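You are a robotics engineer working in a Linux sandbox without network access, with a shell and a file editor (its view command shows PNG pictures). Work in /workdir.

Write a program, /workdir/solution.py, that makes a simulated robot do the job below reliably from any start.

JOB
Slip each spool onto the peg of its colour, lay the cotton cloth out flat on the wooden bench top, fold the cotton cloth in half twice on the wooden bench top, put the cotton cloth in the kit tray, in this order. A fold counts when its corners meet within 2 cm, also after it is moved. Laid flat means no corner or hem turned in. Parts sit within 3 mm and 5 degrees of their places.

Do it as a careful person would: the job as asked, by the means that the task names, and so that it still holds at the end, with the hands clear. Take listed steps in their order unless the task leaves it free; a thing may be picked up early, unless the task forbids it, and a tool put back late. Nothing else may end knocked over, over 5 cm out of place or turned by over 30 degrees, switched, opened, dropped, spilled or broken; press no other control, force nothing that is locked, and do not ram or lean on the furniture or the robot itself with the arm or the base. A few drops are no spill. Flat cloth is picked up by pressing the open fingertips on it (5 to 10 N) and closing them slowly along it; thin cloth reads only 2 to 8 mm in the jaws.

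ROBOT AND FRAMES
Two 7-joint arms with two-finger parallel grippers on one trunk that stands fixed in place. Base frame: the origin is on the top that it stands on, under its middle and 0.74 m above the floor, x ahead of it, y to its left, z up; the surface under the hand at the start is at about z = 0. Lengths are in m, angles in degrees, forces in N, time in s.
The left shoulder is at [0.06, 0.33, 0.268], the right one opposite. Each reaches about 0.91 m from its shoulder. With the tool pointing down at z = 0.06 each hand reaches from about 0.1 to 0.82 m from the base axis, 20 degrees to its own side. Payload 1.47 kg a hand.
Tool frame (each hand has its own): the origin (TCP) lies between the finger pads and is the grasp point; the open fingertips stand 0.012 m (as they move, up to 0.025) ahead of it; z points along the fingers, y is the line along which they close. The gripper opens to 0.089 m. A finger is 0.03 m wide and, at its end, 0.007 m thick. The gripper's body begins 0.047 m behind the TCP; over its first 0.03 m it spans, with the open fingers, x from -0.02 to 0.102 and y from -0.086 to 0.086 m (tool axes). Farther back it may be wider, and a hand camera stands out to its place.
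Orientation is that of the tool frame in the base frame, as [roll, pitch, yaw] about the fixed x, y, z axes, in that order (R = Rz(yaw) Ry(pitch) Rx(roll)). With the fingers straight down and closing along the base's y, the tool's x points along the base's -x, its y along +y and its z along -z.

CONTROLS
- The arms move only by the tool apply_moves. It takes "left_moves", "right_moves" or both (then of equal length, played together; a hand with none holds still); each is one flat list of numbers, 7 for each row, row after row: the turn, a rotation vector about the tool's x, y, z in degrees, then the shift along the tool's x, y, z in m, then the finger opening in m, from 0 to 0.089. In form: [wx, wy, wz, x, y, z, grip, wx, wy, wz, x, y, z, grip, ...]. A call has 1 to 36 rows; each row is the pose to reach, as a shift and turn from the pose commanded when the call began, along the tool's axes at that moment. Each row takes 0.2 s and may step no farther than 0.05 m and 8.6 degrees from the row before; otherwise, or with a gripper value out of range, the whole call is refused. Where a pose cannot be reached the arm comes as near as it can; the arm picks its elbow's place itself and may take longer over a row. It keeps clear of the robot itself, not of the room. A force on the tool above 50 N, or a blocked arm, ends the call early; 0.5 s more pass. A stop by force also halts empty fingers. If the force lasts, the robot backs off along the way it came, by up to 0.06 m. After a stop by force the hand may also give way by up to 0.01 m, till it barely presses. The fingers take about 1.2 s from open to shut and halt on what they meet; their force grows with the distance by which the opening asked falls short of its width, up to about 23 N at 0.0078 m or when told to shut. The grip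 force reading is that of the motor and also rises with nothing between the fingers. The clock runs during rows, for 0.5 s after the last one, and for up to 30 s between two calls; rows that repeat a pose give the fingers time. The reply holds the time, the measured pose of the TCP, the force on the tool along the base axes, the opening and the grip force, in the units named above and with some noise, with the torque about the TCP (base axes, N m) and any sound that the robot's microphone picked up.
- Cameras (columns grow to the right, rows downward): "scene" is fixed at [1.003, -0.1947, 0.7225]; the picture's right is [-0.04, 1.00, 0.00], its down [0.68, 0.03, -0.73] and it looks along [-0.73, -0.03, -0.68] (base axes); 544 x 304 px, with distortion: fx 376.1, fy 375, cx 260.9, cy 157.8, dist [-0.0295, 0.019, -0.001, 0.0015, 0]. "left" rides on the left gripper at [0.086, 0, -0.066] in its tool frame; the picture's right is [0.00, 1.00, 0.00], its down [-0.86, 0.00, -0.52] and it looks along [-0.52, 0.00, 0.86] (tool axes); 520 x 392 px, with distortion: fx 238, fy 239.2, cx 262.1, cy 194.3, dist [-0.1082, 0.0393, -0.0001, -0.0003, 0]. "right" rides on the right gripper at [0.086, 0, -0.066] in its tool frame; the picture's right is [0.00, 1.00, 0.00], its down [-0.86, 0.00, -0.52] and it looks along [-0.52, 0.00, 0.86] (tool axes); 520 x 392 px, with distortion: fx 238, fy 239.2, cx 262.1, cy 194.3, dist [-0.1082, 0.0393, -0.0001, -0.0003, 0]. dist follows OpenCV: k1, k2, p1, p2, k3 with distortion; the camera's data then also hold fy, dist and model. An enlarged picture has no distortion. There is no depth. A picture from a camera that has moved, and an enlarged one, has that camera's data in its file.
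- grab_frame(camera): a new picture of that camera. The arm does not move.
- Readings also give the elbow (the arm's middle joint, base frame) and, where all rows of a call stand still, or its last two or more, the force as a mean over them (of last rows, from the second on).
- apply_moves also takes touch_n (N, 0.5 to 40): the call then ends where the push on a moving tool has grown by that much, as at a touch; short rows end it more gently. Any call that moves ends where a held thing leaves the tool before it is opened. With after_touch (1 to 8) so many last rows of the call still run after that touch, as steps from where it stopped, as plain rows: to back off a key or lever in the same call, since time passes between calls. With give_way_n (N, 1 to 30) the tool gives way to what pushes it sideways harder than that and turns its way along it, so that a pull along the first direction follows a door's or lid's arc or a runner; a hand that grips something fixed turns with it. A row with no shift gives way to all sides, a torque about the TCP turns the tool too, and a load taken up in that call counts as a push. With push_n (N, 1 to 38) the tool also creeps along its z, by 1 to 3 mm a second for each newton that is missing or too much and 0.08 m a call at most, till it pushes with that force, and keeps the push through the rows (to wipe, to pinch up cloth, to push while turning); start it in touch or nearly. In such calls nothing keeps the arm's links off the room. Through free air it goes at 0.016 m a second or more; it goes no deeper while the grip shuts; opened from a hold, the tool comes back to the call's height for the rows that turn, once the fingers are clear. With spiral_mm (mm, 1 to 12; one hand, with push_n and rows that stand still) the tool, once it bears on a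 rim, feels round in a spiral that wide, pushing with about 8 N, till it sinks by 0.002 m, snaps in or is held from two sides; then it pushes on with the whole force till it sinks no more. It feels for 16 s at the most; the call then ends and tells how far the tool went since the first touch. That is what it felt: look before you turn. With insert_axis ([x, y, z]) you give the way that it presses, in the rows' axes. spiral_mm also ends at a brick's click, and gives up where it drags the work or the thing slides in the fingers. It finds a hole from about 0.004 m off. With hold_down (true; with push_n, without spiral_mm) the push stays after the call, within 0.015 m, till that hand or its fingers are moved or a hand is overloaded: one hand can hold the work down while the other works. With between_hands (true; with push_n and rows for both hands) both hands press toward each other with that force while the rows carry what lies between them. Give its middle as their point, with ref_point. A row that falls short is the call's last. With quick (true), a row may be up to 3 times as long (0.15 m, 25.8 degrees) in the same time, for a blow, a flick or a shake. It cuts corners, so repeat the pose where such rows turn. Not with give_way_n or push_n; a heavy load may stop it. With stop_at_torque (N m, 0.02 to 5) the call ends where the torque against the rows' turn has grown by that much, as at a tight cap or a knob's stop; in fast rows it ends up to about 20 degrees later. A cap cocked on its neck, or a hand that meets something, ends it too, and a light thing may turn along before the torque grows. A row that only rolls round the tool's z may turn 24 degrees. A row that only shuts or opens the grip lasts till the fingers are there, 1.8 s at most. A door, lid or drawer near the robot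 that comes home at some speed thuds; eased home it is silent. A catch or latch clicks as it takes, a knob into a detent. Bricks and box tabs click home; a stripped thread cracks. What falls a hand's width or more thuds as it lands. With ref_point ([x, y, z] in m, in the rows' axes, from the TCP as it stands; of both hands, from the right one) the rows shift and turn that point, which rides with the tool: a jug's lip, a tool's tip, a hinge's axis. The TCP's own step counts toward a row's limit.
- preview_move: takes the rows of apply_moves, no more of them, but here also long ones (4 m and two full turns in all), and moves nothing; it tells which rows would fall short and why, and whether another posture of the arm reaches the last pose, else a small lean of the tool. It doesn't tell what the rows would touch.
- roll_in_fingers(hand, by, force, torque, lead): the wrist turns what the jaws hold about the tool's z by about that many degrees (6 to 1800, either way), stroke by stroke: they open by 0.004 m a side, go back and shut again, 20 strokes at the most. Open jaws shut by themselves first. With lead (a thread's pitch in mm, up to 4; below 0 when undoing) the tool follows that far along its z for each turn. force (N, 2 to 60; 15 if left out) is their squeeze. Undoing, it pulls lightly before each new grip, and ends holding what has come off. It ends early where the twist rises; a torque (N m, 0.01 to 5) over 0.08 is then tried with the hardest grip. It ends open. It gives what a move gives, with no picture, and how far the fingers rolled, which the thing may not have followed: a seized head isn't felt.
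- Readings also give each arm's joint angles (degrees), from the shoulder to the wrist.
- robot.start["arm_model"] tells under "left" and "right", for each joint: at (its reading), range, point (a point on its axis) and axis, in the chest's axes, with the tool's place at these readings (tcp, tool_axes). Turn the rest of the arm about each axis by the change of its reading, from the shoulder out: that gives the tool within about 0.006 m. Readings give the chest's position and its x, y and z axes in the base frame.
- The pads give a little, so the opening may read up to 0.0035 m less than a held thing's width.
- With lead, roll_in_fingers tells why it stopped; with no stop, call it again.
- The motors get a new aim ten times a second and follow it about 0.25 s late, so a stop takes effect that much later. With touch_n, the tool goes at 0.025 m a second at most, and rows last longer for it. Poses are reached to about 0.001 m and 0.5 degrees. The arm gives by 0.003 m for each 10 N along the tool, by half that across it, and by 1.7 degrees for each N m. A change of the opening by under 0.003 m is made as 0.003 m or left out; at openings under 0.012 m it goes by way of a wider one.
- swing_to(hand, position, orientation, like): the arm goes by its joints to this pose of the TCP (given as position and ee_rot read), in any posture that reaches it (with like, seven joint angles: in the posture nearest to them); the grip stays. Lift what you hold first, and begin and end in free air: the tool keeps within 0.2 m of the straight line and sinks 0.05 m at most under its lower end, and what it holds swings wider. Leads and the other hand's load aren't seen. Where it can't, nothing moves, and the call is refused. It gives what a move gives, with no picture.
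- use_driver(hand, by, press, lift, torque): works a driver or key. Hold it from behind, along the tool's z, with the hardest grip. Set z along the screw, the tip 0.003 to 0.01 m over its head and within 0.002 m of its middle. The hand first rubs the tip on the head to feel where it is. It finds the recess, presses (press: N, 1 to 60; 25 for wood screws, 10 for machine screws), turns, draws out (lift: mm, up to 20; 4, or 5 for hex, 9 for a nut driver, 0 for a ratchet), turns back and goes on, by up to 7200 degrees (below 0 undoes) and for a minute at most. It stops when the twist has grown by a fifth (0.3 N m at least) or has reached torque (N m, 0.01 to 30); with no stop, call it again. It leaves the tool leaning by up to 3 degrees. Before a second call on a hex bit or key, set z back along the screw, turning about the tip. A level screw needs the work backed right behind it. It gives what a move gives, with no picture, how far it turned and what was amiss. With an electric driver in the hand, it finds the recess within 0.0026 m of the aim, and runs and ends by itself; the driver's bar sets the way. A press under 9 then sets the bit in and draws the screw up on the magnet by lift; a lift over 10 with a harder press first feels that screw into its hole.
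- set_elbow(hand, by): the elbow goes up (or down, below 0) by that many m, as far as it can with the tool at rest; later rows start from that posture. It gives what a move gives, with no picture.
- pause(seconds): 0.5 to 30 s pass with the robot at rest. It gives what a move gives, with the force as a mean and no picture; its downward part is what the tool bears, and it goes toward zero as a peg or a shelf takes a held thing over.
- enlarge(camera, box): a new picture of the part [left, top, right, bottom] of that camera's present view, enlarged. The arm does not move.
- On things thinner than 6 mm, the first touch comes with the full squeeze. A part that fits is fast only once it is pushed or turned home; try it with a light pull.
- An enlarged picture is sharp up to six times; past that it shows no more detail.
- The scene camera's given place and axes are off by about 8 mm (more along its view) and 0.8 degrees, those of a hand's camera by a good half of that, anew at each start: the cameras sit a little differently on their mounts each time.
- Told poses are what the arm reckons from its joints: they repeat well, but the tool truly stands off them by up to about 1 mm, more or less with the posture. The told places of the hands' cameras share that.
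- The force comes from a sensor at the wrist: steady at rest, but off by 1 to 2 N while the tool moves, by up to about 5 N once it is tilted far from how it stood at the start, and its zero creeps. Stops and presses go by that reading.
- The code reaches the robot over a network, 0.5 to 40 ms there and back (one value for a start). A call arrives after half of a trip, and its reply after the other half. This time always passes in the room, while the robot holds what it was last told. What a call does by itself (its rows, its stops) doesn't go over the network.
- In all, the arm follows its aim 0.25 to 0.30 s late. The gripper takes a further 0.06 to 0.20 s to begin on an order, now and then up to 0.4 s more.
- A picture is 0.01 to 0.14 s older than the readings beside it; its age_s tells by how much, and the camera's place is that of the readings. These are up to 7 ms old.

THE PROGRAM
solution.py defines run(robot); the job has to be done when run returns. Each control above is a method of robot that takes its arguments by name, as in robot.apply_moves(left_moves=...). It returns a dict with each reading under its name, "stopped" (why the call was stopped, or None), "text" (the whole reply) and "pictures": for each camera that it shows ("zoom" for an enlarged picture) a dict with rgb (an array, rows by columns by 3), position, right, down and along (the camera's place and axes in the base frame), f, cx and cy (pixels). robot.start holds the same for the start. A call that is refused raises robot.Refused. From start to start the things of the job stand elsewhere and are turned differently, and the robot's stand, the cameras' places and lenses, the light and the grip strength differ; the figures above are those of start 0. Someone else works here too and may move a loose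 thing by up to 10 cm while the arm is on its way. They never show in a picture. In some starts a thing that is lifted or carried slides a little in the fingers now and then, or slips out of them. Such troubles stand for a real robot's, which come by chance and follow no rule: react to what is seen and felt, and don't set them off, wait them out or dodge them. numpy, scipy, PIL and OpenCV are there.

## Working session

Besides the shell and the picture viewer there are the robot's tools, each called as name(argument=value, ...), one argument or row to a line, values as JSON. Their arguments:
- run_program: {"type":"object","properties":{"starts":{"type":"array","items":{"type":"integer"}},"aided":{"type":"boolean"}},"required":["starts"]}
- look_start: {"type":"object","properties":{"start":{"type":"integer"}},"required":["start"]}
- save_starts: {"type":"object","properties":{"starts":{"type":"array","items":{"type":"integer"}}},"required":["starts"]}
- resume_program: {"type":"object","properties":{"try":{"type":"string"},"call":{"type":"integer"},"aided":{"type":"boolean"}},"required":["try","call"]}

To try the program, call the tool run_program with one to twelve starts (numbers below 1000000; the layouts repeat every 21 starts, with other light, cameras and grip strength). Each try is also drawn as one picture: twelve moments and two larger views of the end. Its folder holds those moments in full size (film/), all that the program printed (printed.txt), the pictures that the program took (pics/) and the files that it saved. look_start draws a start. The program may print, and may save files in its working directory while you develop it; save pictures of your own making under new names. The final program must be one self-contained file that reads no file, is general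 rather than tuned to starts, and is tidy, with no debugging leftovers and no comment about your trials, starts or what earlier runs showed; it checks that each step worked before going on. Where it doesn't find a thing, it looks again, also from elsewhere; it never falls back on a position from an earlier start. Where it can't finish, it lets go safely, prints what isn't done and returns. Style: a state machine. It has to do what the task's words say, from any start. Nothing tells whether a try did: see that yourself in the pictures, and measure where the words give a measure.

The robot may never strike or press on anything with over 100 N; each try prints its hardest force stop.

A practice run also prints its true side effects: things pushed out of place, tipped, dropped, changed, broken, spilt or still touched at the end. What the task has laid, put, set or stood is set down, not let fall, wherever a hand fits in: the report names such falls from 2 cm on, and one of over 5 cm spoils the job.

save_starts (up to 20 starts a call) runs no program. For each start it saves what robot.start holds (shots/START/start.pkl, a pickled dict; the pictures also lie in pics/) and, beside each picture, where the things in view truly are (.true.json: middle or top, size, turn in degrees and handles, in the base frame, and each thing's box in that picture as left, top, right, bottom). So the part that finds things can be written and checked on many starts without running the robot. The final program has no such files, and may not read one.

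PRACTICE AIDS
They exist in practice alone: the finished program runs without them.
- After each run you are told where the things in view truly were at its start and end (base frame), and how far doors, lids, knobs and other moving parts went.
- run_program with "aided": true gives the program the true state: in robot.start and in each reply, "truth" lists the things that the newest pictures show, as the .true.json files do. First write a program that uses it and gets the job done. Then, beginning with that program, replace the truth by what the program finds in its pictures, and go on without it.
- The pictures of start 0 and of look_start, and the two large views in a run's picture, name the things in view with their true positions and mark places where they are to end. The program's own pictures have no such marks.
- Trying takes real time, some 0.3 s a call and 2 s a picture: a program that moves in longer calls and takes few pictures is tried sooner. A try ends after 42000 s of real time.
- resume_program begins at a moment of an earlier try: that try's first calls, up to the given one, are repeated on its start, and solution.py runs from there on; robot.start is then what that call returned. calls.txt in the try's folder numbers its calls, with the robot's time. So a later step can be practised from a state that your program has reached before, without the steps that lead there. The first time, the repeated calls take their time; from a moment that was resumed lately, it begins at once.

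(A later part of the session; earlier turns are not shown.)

```bash
cd /workdir; cat src/e_bench.py src/f_spools.py src/i_job.py
```

```text
# ---------------------------------------------------------------- the workplace

class Workplace:
    """The bench, the tray and the cloth as last seen, and the ways to look at them."""
    SURVEY = [(0.45, 0.4, 0.28, -70, 0), (0.45, 0.28, 0.4, 0, 12), (0.48, 0.18, 0.28, 70, 0), (0.5, 0.16, 0.17, 40, 0)]

    def __init__(self, rig):
        self.rig, self.eyes = rig, Eyes(rig)
        self.front = self.tray = self.cloth_at = None

    def tour(self, poses, aside=0.0):
        """Pictures from both hands at each of these mirrored poses."""
        views = {hand: [] for hand in HANDS}
        for x, y, z, turn, lean in poses:
            if self.rig.reach({h: dict(p=[x + aside, (y + aside) * SIDE[h], z], yaw=180 + turn * SIDE[h], lean=(lean, 0), grip=OPEN, ease=True)
                               for h in HANDS}):
                for hand in HANDS:
                    views[hand].append(self.eyes.wide(hand))
        return views

    def survey(self, aside):
        """Finds the tray, the cloth and the edges of the bench, and how the hand cameras sit on their mounts."""
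        views = self.tour(self.SURVEY, aside)
        self.tray = self._any_tray(views['left'] + views['right'])
        for hand in HANDS:
            chart = Chart([0.42, 0.3 * SIDE[hand]], [0.3, 0.55], 0.002)
            fix = calibrate(views[hand], chart, self.tray.distance(chart.points) > 0.03)
            if fix is None:
                raise Trouble(f'the {hand} camera sees too little bare wood')
            self.eyes.fix[hand] = fix
            views[hand] = [view.refixed(fix) for view in views[hand]]
        self.front, self.rig.right_edge = bench_edges(views['right'], Chart([0.5, -0.5], [0.25, 0.5], 0.002))
        self.cloth_at = self._any_cloth(views['right'] + views['left'])

    def _any_tray(self, views):
        """The tray from these views, or else from a better look at where they show its coloured discs."""
        def better():
            discs = [point for view in views for point, _ in find_discs(view, view.middle(), 0.35)]
            for turn in (0, 35, -35) if discs else ():
                yield self.look(np.median(discs, axis=0), 0.3, turn=turn)

        for view in itertools.chain(sorted(views, key=lambda view: -view.position[2])[:4], better()):
            tray = find_tray(view, view.middle(), 0.35, self.tray)
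            if tray:
                return tray
        raise Trouble('the tray is not in view')

    def _any_cloth(self, views):
        seen = []
        for view in views:
            with contextlib.suppress(Trouble):
                seen.append(Cloth(view, view.middle(), 0.5))
        if not seen:
            raise Trouble('the cloth is not in view')
        return max(seen, key=lambda cloth: cloth.area).centre

    def room(self, points):
        """How far these points are inside the free part of the bench top."""
        points = np.asarray(points)
        posts = [np.linalg.norm(points - post, axis=-1) - 0.075 for post in [arm.base for arm in self.rig.arm.values()] + [(0, 0)]]
        return np.min([self.front - points[..., 0], points[..., 1] - self.rig.right_edge, self.tray.distance(points) - 0.004, *posts], axis=0)

    def strain(self, hand, points, near=0.24, far=0.66):
        """How far these points are outside the ring in which the hand works easily."""
        radius = np.linalg.norm(points - self.rig.arm[hand].base, axis=-1)
        return np.maximum(near - radius, 0) + np.maximum(radius - far, 0)

    def stations(self, back, ahead, half, headings, cost):
        """Places and headings at which a strip from `back` to `ahead` lies on the free bench, the cheapest first."""
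        centres = Chart([0.42, -0.15], [0.16, 0.4], 0.01).points.reshape(-1, 2)
        strip = np.array(list(itertools.product(np.linspace(back, ahead, 7), np.linspace(-half, half, 7))))
        found = []
        for heading in headings:
            room = self.room(centres[:, None] + strip @ [towards(heading), towards(heading + 90)]).min(1)
            costs = np.where(room < 0, np.inf, cost(centres, heading) + 2 * np.maximum(0.025 - room, 0))
            for _ in range(3):
                best = costs.argmin()
                if np.isfinite(costs[best]):
                    found.append((costs[best], centres[best], heading))
                costs[np.linalg.norm(centres - centres[best], axis=1) < 0.035] = np.inf
        return [station[1:] for station in sorted(found, key=lambda station: station[0])]

    def parked(self, hand, azimuth=5):
        heading = SIDE[hand] * azimuth
        return dict(p=[*(self.rig.arm[hand].base + 0.42 * towards(heading)), 0.27], yaw=heading + 180, grip=OPEN)

    def alone(self, hand, way, *stages):
        """Takes one hand to this waypoint and parks the other clear of it and of the stages after it. Returns whether it did."""
        return any(self.rig.reach({hand: way, OTHER[hand]: self.parked(OTHER[hand], azimuth)}, *stages) for azimuth in (5, 30, 55))

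    def look(self, centre, half, heading=None, turn=0, hand=None, grip=OPEN):
        """A picture from above of what lies within `half` of this place, square to `heading` if that is given."""
        hands = [hand] if hand else HANDS if centre[1] > 0.05 else HANDS[::-1]
        height = np.clip(half / 0.46, 0.25, 0.53)
        for hand, shift in itertools.product(hands, (0, 0.04, -0.04, 0.08, -0.08, 0.12, -0.12, 0.16, -0.16, 0.2, -0.2, 0.25, -0.25)):
            yaw = self.rig.arm[hand].azimuth(centre) + 180 + turn
            if heading is not None:
                yaw += (heading - yaw + 45) % 90 - 45
            lean = (np.degrees(np.arctan2(shift, height)) - 17) * towards(yaw)
            tcp = [*(centre - shift * towards(yaw)), height] - tool_axes(yaw, *lean) @ self.eyes.mount[hand].position
            if self.alone(hand, dict(p=tcp, yaw=yaw, lean=lean, grip=grip)):
                return self.eyes.close(hand, centre, half)
        raise Trouble('no place to look from')

    def see_tray(self, hand=None, grip=OPEN):
        for half, turn in ((0.2, 0), (0.3, 35), (0.3, -35)):
            view = self.look(self.tray.centre, half, turn=turn, hand=hand, grip=grip)
            tray = find_tray(view, self.tray.centre, half + 0.05, self.tray)
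            if tray:
                self.tray = tray
                return view
        raise Trouble('the tray is not in view')

    def see_cloth(self, half=0.25, heading=None):
        """The cloth from above; where a part of it is out of sight, from elsewhere too."""
        seen = []
        for turn in (0, 0, 40, -40):
            try:
                seen.append(Cloth(self.look(self.cloth_at, half, heading, turn), self.cloth_at, half + 0.1))
            except Trouble:
                self.cloth_at, heading = self._any_cloth(sum(self.tour(self.SURVEY[:3]).values(), [])), None
                continue
            self.cloth_at, half, heading = seen[-1].centre, min(half + 0.06, 0.3), None
            if not seen[-1].cut.any():
                return seen[-1]
        if not seen:
            raise Trouble('the cloth is not in view')
        return max(seen, key=lambda cloth: cloth.area)


# ---------------------------------------------------------------- putting spools on pegs

class Spools:
    """Heights here are those of the middle of the finger pads."""
    LOOK, CARRY, OVER_PEG, HOLD = 0.135, 0.104, 0.09, 0.04
    SEATED = 0.06
    JAWS = 0.056
    TILTS = range(0, 33, 4)

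    def __init__(self, rig, place):
        self.rig, self.place, self.eyes = rig, place, place.eyes
        self.hand = min(HANDS, key=lambda h: dist(rig.arm[h].base, place.tray.centre))

    def way(self, spot, z, tilt, **more):
        """The pads over this spot, with the fingers tilted towards the arm's base."""
        azimuth = self.rig.arm[self.hand].azimuth(spot)
        lean = -tilt * towards(azimuth)
        return dict(p=[*spot, z] - 0.012 * tool_axes(azimuth + 180, *lean)[:, 2], yaw=azimuth + 180, lean=lean, **more)

    def height(self):
        return self.rig.position(self.hand)[2] + 0.012 * self.rig.axes(self.hand)[2, 2]

    def tilt_for(self, *spots):
        """The least tilt with which the hand can go down at each of these spots in turn."""
        for tilt in self.TILTS:
            if self.rig.can({self.hand: [self.way(spot, z, tilt) for spot in spots for z in (self.CARRY, self.HOLD, self.CARRY + 0.01)]}):
                return tilt
        raise Trouble('a spool or its peg is out of reach')

    def holds(self):
        return self.rig.grip[self.hand] < 0.01 and 0.026 < self.rig.width(self.hand) < 0.04

    def mount(self, spot):
        """Takes the spool that stands at about this spot to the peg of its colour."""
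        rig, hand = self.rig, self.hand
        if not any(self.place.alone(hand, self.way(spot, self.LOOK, tilt, grip=self.JAWS)) for tilt in self.TILTS):
            raise Trouble('a spool is out of reach')
        view = self.eyes.close(hand, spot, 0.035, (TRAY_FLOOR, SPOOL_TOP))
        spot = min(find_spools(view, spot, 0.035), key=lambda seen: dist(seen, spot), default=None)
        colour = None if spot is None else twine_colour(view, spot)
        if colour is None:
            raise Trouble('the spool is not where it was')
        tilt = self.tilt_for(spot, self.place.tray.pegs[colour])
        rig.go({hand: [self.way(spot, self.CARRY, tilt), self.way(spot, 0.068, tilt, step=0.02)]})
        rig.go({hand: self.way(spot, self.HOLD, tilt, step=0.005)}, touch_n=7)
        rig.move({hand: dict(grip=0.0)})
        try:
            self.deliver(colour, tilt)
        except Trouble:
            self.put_down(tilt)
            raise
        rig.move({hand: dict(grip=0.045)})
        rig.go({hand: dict(z=self.CARRY + 0.012)})

    def deliver(self, colour, tilt):
        rig, hand = self.rig, self.hand
        for _ in range(3):
            if not self.holds():
                raise Trouble('no spool in the fingers')
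            peg = self.place.tray.pegs[colour]
            rig.go({hand: [dict(z=max(rig.position(hand)[2], self.CARRY + 0.012)), self.way(peg, self.CARRY, tilt)]})
            view = self.eyes.close(hand, peg, 0.04, (TRAY_FLOOR,))
            found = [seen for seen, own in find_discs(view, peg, 0.05) if own == colour]
            if not found:
                self.place.see_tray(hand, grip=0.0)
            elif self.slip_on(found[0], tilt):
                return
        raise Trouble('the spool does not go onto its peg')

    def slip_on(self, peg, tilt):
        rig, hand = self.rig, self.hand
        rig.go({hand: [self.way(peg, self.CARRY - 0.004, tilt), dict(rows=2)]})
        for force in (3, 9):
            if self.height() > self.SEATED:
                rig.move({hand: dict(z=0.05, step=0.004)}, touch_n=force)
        if self.height() > self.SEATED and self.holds():
            rig.move({hand: dict(rows=4)}, push_n=8, spiral_mm=5, insert_axis=(-rig.axes(hand)[2]).tolist())
        if self.HOLD + 0.004 < self.height() < 0.079:
            rig.move({hand: dict(z=0.05, step=0.004)}, touch_n=6)
        return self.holds() and self.height() < self.SEATED

    def put_down(self, tilt):
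        """Stands a spool that is still in the fingers on a free part of the tray's floor."""
        rig, hand, tray = self.rig, self.hand, self.place.tray
        if self.holds():
            spots = [tray.bay + 0.07 * (i * tray.along + j * tray.across) for i, j in itertools.product((-1, 0, 1), repeat=2)]
            spots.sort(key=lambda spot: -min([dist(spot, other) for other in tray.loose], default=0))
            for spot in spots:
                ways = [dict(z=max(rig.position(hand)[2], self.CARRY + 0.012)), self.way(spot, self.CARRY, tilt)]
                if rig.can({hand: ways}, {hand: dict(z=0.045)}):
                    rig.move({hand: ways})
                    break
            rig.move({hand: dict(z=0.045, step=0.005)}, touch_n=3)
        rig.move({hand: dict(grip=self.JAWS)})


# ---------------------------------------------------------------- the state machine

class Job:
    """Each state is a method that does one step and returns the name of the next state."""
    LIMITS = dict(survey=3, mount_spools=8, inspect=40, spread=9, smooth=9, fold_once=4, fold_twice=7, stow=4, finish=2)

    def __init__(self, robot):
        self.rig = Rig(robot)
        self.place = Workplace(self.rig)
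        self.fingers = Fingers(self.rig, self.place)
        self.spreading, self.folding, self.stowing = (part(self.rig, self.place, self.fingers) for part in (Spreading, Folding, Stowing))
        self.visits = collections.Counter()
        self.cloth = self.corners = None
        self.folds, self.smooths_left, self.failures = 0, 0, 0
        self.done = dict.fromkeys(('spools on their pegs', 'cloth folded twice', 'cloth in the tray'), False)

    def survey(self):
        self.place.survey(aside=0.03 * (self.visits['survey'] - 1))
        return 'mount_spools'

    def mount_spools(self):
        self.place.see_tray()
        tray = self.place.tray
        self.done['spools on their pegs'] = len(tray.filled) == len(tray.pegs)
        if self.done['spools on their pegs']:
            return 'inspect'
        if not tray.loose:
            raise Trouble('a spool is missing')
        spools = Spools(self.rig, self.place)
        while tray.loose:
            spools.mount(tray.loose.pop(0))
        return 'mount_spools'

    def inspect(self):
        """Looks at the cloth, checks the step before and picks the next one."""
        lead = self.folding.lead if self.folds else self.spreading.lead
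        self.cloth = self.place.see_cloth((0.25, 0.24, 0.17)[self.folds], None if lead is None else bearing(lead))
        shape = [((0.341, 0.38), (0.341, 0.38), 0.009), ((0.16, 0.195), (0.335, 0.38), 0.016), ((0.14, 0.21), (0.14, 0.21), 0.035)][self.folds]
        self.corners = self.cloth.rectangle(*shape)
        if self.corners is None or self.failures >= 3:
            if self.folds:
                self.folds, self.spreading.lead = 0, self.folding.lead
            self.done['cloth folded twice'] = False
            return 'smooth' if self.smooths_left else 'spread'
        self.smooths_left = 0
        if self.folds < 2:
            return ('fold_once', 'fold_twice')[self.folds]
        self.done['cloth folded twice'] = True
        self.done['cloth in the tray'] = self.place.tray.distance(self.cloth.outline).max() == 0
        return 'finish' if self.done['cloth in the tray'] else 'stow'

    def spread(self):
        self.failures = 0
        self.smooths_left = 2 if self.spreading.spread(self.cloth) else 0
        return 'inspect'

    def smooth(self):
        self.smooths_left -= 1
        if self.spreading.smooth(self.cloth):
            return 'inspect'
        self.smooths_left = 0
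        return 'spread'

    def fold_once(self):
        self.folding.first(self.cloth, self.corners)
        self.folds, self.failures = 1, 0
        return 'inspect'

    def fold_twice(self):
        self.folding.second(self.corners)
        self.folds, self.failures = 2, 0
        return 'inspect'

    def stow(self):
        self.folding.closed_corner = self.stowing.stow(self.cloth, self.corners, self.folding.closed_corner)
        return 'inspect'

    def finish(self):
        self.rig.reach({hand: self.place.parked(hand) for hand in HANDS})
        return None

    def recover(self, state):
        """Lets go of what is held, and returns the state to go on with."""
        self.failures += 1
        with contextlib.suppress(Trouble):
            if state in ('survey', 'mount_spools'):
                self.failures = 0
                self.rig.rise(HANDS, 0.13)
            else:
                self.fingers.let_go(self.spreading.home())
        return state if state in ('survey', 'mount_spools', 'finish') else 'inspect'

    def run(self):
        state = 'survey'
        while state and self.visits[state] < self.LIMITS[state]:
            self.visits[state] += 1
            try:
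                state = getattr(self, state)()
            except Trouble as trouble:
                print(f'{state}: {trouble}')
                state = self.recover(state)
        missing = [part for part, done in self.done.items() if not done]
        print('Not done: ' + ', '.join(missing) if missing else 'The job is done.')


def run(robot):
    Job(robot).run()
```

```bash
cd /workdir; cat src/g_cloth.py
```

```text
# ---------------------------------------------------------------- handling the cloth

def abreast(middle, heading, span, z, yaws, lean=(0, 0), splay=None, **more):
    """Waypoints for both hands, `span` apart along `heading` (from right to left); yaws count from that heading."""
    across = towards(heading)
    return {h: dict(p=[*(middle + SIDE[h] * across * span / 2), z], yaw=heading + yaws[h],
                    lean=np.array(lean) - SIDE[h] * (splay[h] if splay else 0) * across, **more) for h in HANDS}


def in_turn(*steps):
    return {hand: [step[hand] for step in steps] for hand in steps[0]}


def both(*ways):
    return {hand: list(ways) for hand in HANDS}


def at_height(way, z, **more):
    return dict(way, tip=[*way['tip'][:2], z], **more)


def leftwards(heading):
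    """The heading square to this one that points to the left arm's side."""
    return wrap(heading + 90 if abs(wrap(heading)) <= 90 else heading - 90)


class Fingers:
    """Pinching cloth up from the bench, and letting go of it."""
    JAWS = 0.05
    ONE_LAYER = 0.0014

    def __init__(self, rig, place):
        self.rig, self.place = rig, place

    def grips(self, hand, spot, closing, jaws=JAWS):
        """The ways to stand the open fingers on this spot, closing along this heading, each with its cost."""
        found, azimuth = [], self.rig.arm[hand].azimuth(spot)
        for yaw, lean in itertools.product((closing + 90, closing - 90), (0, 12, -12, 24, -24)):
            way = dict(tip=[*(spot + 0.008 * np.sign(lean) * towards(yaw)), 0.008], yaw=yaw, lean=lean * towards(yaw), grip=jaws)
            pose = self.rig.pose_at(hand, way)
            if self.rig.posture(hand, pose) is not None:
                found.append((abs(lean) / 12 + abs(wrap(yaw - azimuth - 180)) / 200, way))
        return sorted(found, key=lambda grip: grip[0])

    def stances(self, grips):
        """The safe ways to use one of these grips for each hand at once, the cheapest for each set of yaws."""
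        found = {}
        for picks in sorted(itertools.product(*grips.values()), key=lambda picks: sum(cost for cost, _ in picks)):
            ways = {hand: way for hand, (_, way) in zip(grips, picks)}
            yaws = tuple(way['yaw'] for way in ways.values())
            state = yaws not in found and self.rig.stance(self.hover(ways))
            if state and self.rig.can(self.descent(ways), state=state):
                found[yaws] = ways
        return list(found.values())

    @staticmethod
    def hover(ways):
        return {hand: at_height(way, 0.075, ease=True) for hand, way in ways.items()}

    @staticmethod
    def descent(ways):
        return {hand: [at_height(way, 0.022), way] for hand, way in ways.items()}

    def pinch(self, ways, deeper):
        """From above these waypoints, pinches the cloth up. A hand that stays empty tries again, shifted by `deeper`."""
        rig = self.rig
        for attempt in range(3):
            rig.go(self.descent(ways))
            rig.move({h: [dict(rows=5), dict(grip=0.0)] for h in ways}, push_n=7)
            if any(rig.width(h) > 0.018 for h in ways):
                rig.move({h: [dict(rows=2, grip=rig.width(h) * (rig.width(h) > 0.018)), dict(grip=0.0)] for h in ways}, push_n=7)
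            rig.move({h: dict(by=[0, 0, 0.014], grip=0.0, rows=2) for h in ways})
            ways = {h: dict(way, tip=np.add(way['tip'], [*deeper[h], 0]), grip=way['grip'] + 0.006)
                    for h, way in ways.items() if rig.width(h) < self.ONE_LAYER}
            if not ways:
                return
            rig.move({h: [dict(grip=way['grip']), at_height(way, 0.03)] for h, way in ways.items()})
        raise Trouble('the fingers did not get hold of the cloth')

    def check_hold(self, hands=HANDS):
        if any(self.rig.width(hand) < 0.001 for hand in hands):
            raise Trouble('the cloth slipped out of the fingers')

    def let_go(self, towards_place):
        """Lowers whatever cloth is still held onto the bench, opens the fingers and lifts the hands off."""
        rig = self.rig
        shut = [hand for hand in HANDS if rig.grip[hand] < 0.004]
        if shut:
            middle = np.mean([rig.position(hand) for hand in shut], axis=0)
            for share in (1, 0.5, 0) if middle[2] > 0.12 else ():
                ways = {h: [dict(by=[*(share * (towards_place - middle[:2])), 0], ease=True), dict(z=0.08, ease=True)] for h in shut}
                if rig.can(ways):
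                    rig.move(ways)
                    break
            ways = {h: dict(z=0.034, step=0.005, ease=True) for h in shut}
            if rig.can(ways):
                rig.move(ways, touch_n=5)
            rig.move({hand: dict(grip=0.03, rows=2) for hand in shut})
        rig.rise(HANDS, 0.12)


class Spreading:
    """Lays the cloth flat: hangs it from the two corners of a hem, draws it onto the bench and smooths those corners out."""
    TAUT = 0.327

    def __init__(self, rig, place, fingers):
        self.rig, self.place, self.fingers = rig, place, fingers
        self.lead = None

    def stations(self, heading):
        def cost(centres, turned):
            t, across = towards(turned), towards(leftwards(turned))
            strain = sum(weight * self.place.strain(hand, centres + s * t + SIDE[hand] * across * self.TAUT / 2)
                         for hand in HANDS for s, weight in ((-0.215, 0.5), (-0.147, 1), (0.147, 1)))
            return strain + 0.001 * abs(turned - heading) + 0.1 * np.linalg.norm(centres - [0.41, -0.07], axis=1)

        return self.place.stations(-0.205, 0.18, 0.18, heading + np.array([0, -8, 8, -15, 15, -25, 25]), cost)

    def home(self):
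        stations = self.stations(0)
        if not stations:
            raise Trouble('no room for the cloth on the bench')
        return stations[0][0]

    @staticmethod
    def spot(corner, first):
        """Where to pinch the first or second corner of a hem, and the heading from there out over the hem."""
        bisector, turn = bearing(corner.inward + corner.onward), 45 if first else -45
        inset = 0.014 if corner.clean > 0.4 else 0.022
        return corner.place + inset * towards(bisector - turn) + (Fingers.JAWS / 2 + 0.005) * towards(bisector + turn), bisector + turn + 180

    def spread(self, cloth):
        """Lays the cloth by its likeliest hem; if both hands cannot get at that, draws one corner nearer."""
        def worth(hem):
            outward = -perp(unit(hem[2].place - hem[1].place))
            return hem[0] - (0 if self.lead is None else 0.2 * outward @ self.lead)

        hems = sorted(cloth.hems(), key=worth, reverse=True)
        for hem in hems[:3]:
            if worth(hem) > worth(hems[0]) - 0.5 and self.lay_by(*hem[1:]):
                return True
        home, pulls = self.home(), []
        if hems:
            ends = self.share_out(*hems[0][1:])[1]
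            for hand in sorted(HANDS, key=lambda h: -self.awkward(h, ends[h][0].place)):
                pulls.append((*ends[hand], home + [-0.04, 0.14 * SIDE[hand]]))
        pulls += [(corner, True, home) for corner in sorted(cloth.corners(), key=lambda corner: -corner.clean)]
        if not any(self.draw(*pull) for pull in pulls):
            raise Trouble('no corner of the cloth is in reach')
        return False

    def awkward(self, hand, place):
        return self.place.strain(hand, place, 0.26, 0.6) + self.place.strain(OTHER[hand], place, 0.28, np.inf)

    @staticmethod
    def share_out(a, b):
        """The heading to lay the cloth in so that this hem leads, and the corner for each hand."""
        if b.place[1] > a.place[1]:
            return 0, dict(left=(b, False), right=(a, True))
        return 180, dict(left=(a, True), right=(b, False))

    def lay_by(self, a, b):
        rig, fingers = self.rig, self.fingers
        base_heading, ends = self.share_out(a, b)
        spots = {hand: self.spot(*ends[hand]) for hand in HANDS}
        span = np.clip(dist(spots['left'][0], spots['right'][0]), 0.19, 0.29)
        stances = fingers.stances({hand: fingers.grips(hand, *spots[hand]) for hand in HANDS})
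        for (centre, heading), ways in itertools.product(self.stations(base_heading)[:10], stances):
            across, t = leftwards(heading), towards(heading)
            yaws = {h: ways[h]['yaw'] + heading - spots[h][1] - across for h in HANDS}
            hang = in_turn({h: dict(z=0.1, grip=0.0, ease=True) for h in HANDS}, abreast(centre - 0.06 * t, across, span, 0.375, yaws, ease=True))
            stretch = {'left': dict(by=[*((0.345 - span) * towards(across)), 0], ease=True)}
            off = both(dict(grip=0.02, by=[*(0.008 * t), 0.002], rows=2), dict(by=[0, 0, 0.04]), dict(z=0.11, lean=(0, 0), ease=True))
            if rig.reach(fingers.hover(ways), fingers.descent(ways), hang, stretch, self.lay_path(centre, heading, yaws, self.TAUT), off):
                break
        else:
            return False
        fingers.pinch(ways, {h: 0.005 * unit(corner.inward + corner.onward) for h, (corner, _) in ends.items()})
        rig.go(hang)
        for force in (1.2, 2.5):
            fingers.check_hold()
            if span < 0.3:
                rig.move({'left': dict(by=[*((0.345 - span) * towards(across)), 0], ease=True)}, touch_n=force)
                span = dist(rig.position('left'), rig.position('right'))
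        rig.go(self.lay_path(centre, heading, yaws, span - 0.003))
        rig.move(off)
        self.place.cloth_at, self.lead = centre, t
        return True

    @staticmethod
    def lay_path(centre, heading, yaws, span):
        def at(s, z, lean, **more):
            return abreast(centre + s * towards(heading), leftwards(heading), span, z, yaws, lean * towards(heading), ease=True, **more)

        return in_turn(at(-0.215, 0.365, 0, step=0.025), at(-0.215, 0.365, 0, rows=6), at(-0.195, 0.335, 0, step=0.02),
                       at(-0.145, 0.305, 0, step=0.025), at(0.1, 0.075, 22, step=0.035), at(0.1, 0.028, 22, step=0.02))

    def draw(self, corner, first, target):
        """Draws a corner towards the target with one hand."""
        rig, fingers = self.rig, self.fingers
        inward = unit(corner.inward + corner.onward)
        spots = [self.spot(corner, first), self.spot(corner, not first), (corner.place + 0.03 * inward, bearing(inward) + 90)]
        t = unit(target - corner.place)
        end = corner.place + t * np.clip(0.6 * dist(target, corner.place), 0.1, 0.28)
        turn = np.clip(wrap(bearing(t) - bearing(-inward)), -50, 50)
        options = [(cost + 0.5 * rank, hand, way) for rank, spot in enumerate(spots) for hand in HANDS for cost, way in fingers.grips(hand, *spot)]
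        for (_, hand, way), share in itertools.product(sorted(options, key=lambda option: option[0]), (1, 0)):
            yaw = way['yaw'] + share * turn
            path = {hand: [dict(z=0.07, grip=0.0, step=0.02, ease=True),
                           dict(p=[*(end - 0.04 * t), 0.07], yaw=yaw, lean=(0, 0), step=0.025, ease=True),
                           dict(p=[*end, 0.031], step=0.02, ease=True)]}
            if self.place.alone(hand, fingers.hover({hand: way})[hand], fingers.descent({hand: way}), path):
                fingers.pinch({hand: way}, {hand: 0.005 * inward})
                rig.go(path)
                rig.move({hand: [dict(grip=0.025, rows=2), dict(z=0.11, ease=True)]})
                self.place.cloth_at, self.lead = (self.place.cloth_at + end) / 2, None
                return True
        return False

    def smooth(self, cloth):
        """Slides the leading corners to where they belong. Returns False if the cloth does not lie well enough for that."""
        rig, frame = self.rig, cloth.frame()
        if frame is None:
            return False
        corners, gaps = frame
        order = np.argsort(corners @ self.lead)
        rear = dict(zip(('right', 'left'), sorted(corners[order[:2]], key=lambda corner: corner[1])))
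        across = unit(rear['left'] - rear['right'])
        t = unit(sum(way * np.sign(way @ self.lead) for way in (perp(across), cloth.stripes(cloth.centre, 0.15)[0])))
        ideal = {h: rear[h] + SIZE * t for h in HANDS}
        real = {h: cloth.outline[np.linalg.norm(cloth.outline - ideal[h], axis=1).argmin()] for h in HANDS}
        if gaps[order[:2]].max() > 0.012 or dist(*rear.values()) < 0.335 or max(dist(real[h], ideal[h]) for h in HANDS) > 0.085:
            return False
        starts = {h: real[h] - 0.013 * t - 0.016 * SIDE[h] * across for h in HANDS}
        slides = {h: ideal[h] - real[h] + 0.005 * t + 0.004 * SIDE[h] * across for h in HANDS}
        slide = {h: [dict(rows=4), dict(by=[*slides[h], 0], step=0.008, rows=3)] for h in HANDS}
        off = both(dict(by=[0, 0, 0.02]), dict(z=0.11, ease=True))
        for turns in itertools.product((0, 180, 90, -90), repeat=2):
            ways = {}
            for h, turn in zip(HANDS, turns):
                yaw = bearing(-t * np.sign(t[0])) + turn
                leans = [rig.arm[h].ease(np.array([*spot, 0.03, yaw, 0, 0, 0]), 21)[4:6] for spot in (starts[h], starts[h] + slides[h])]
                ways[h] = dict(tip=[*starts[h], 0.007], yaw=yaw, lean=max(leans, key=np.linalg.norm), grip=0.006, step=0.03)
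            if rig.reach(Fingers.hover(ways), Fingers.descent(ways), slide, off):
                rig.go(Fingers.descent(ways))
                rig.move(slide, push_n=4)
                rig.move(off)
                return True
        return False
```

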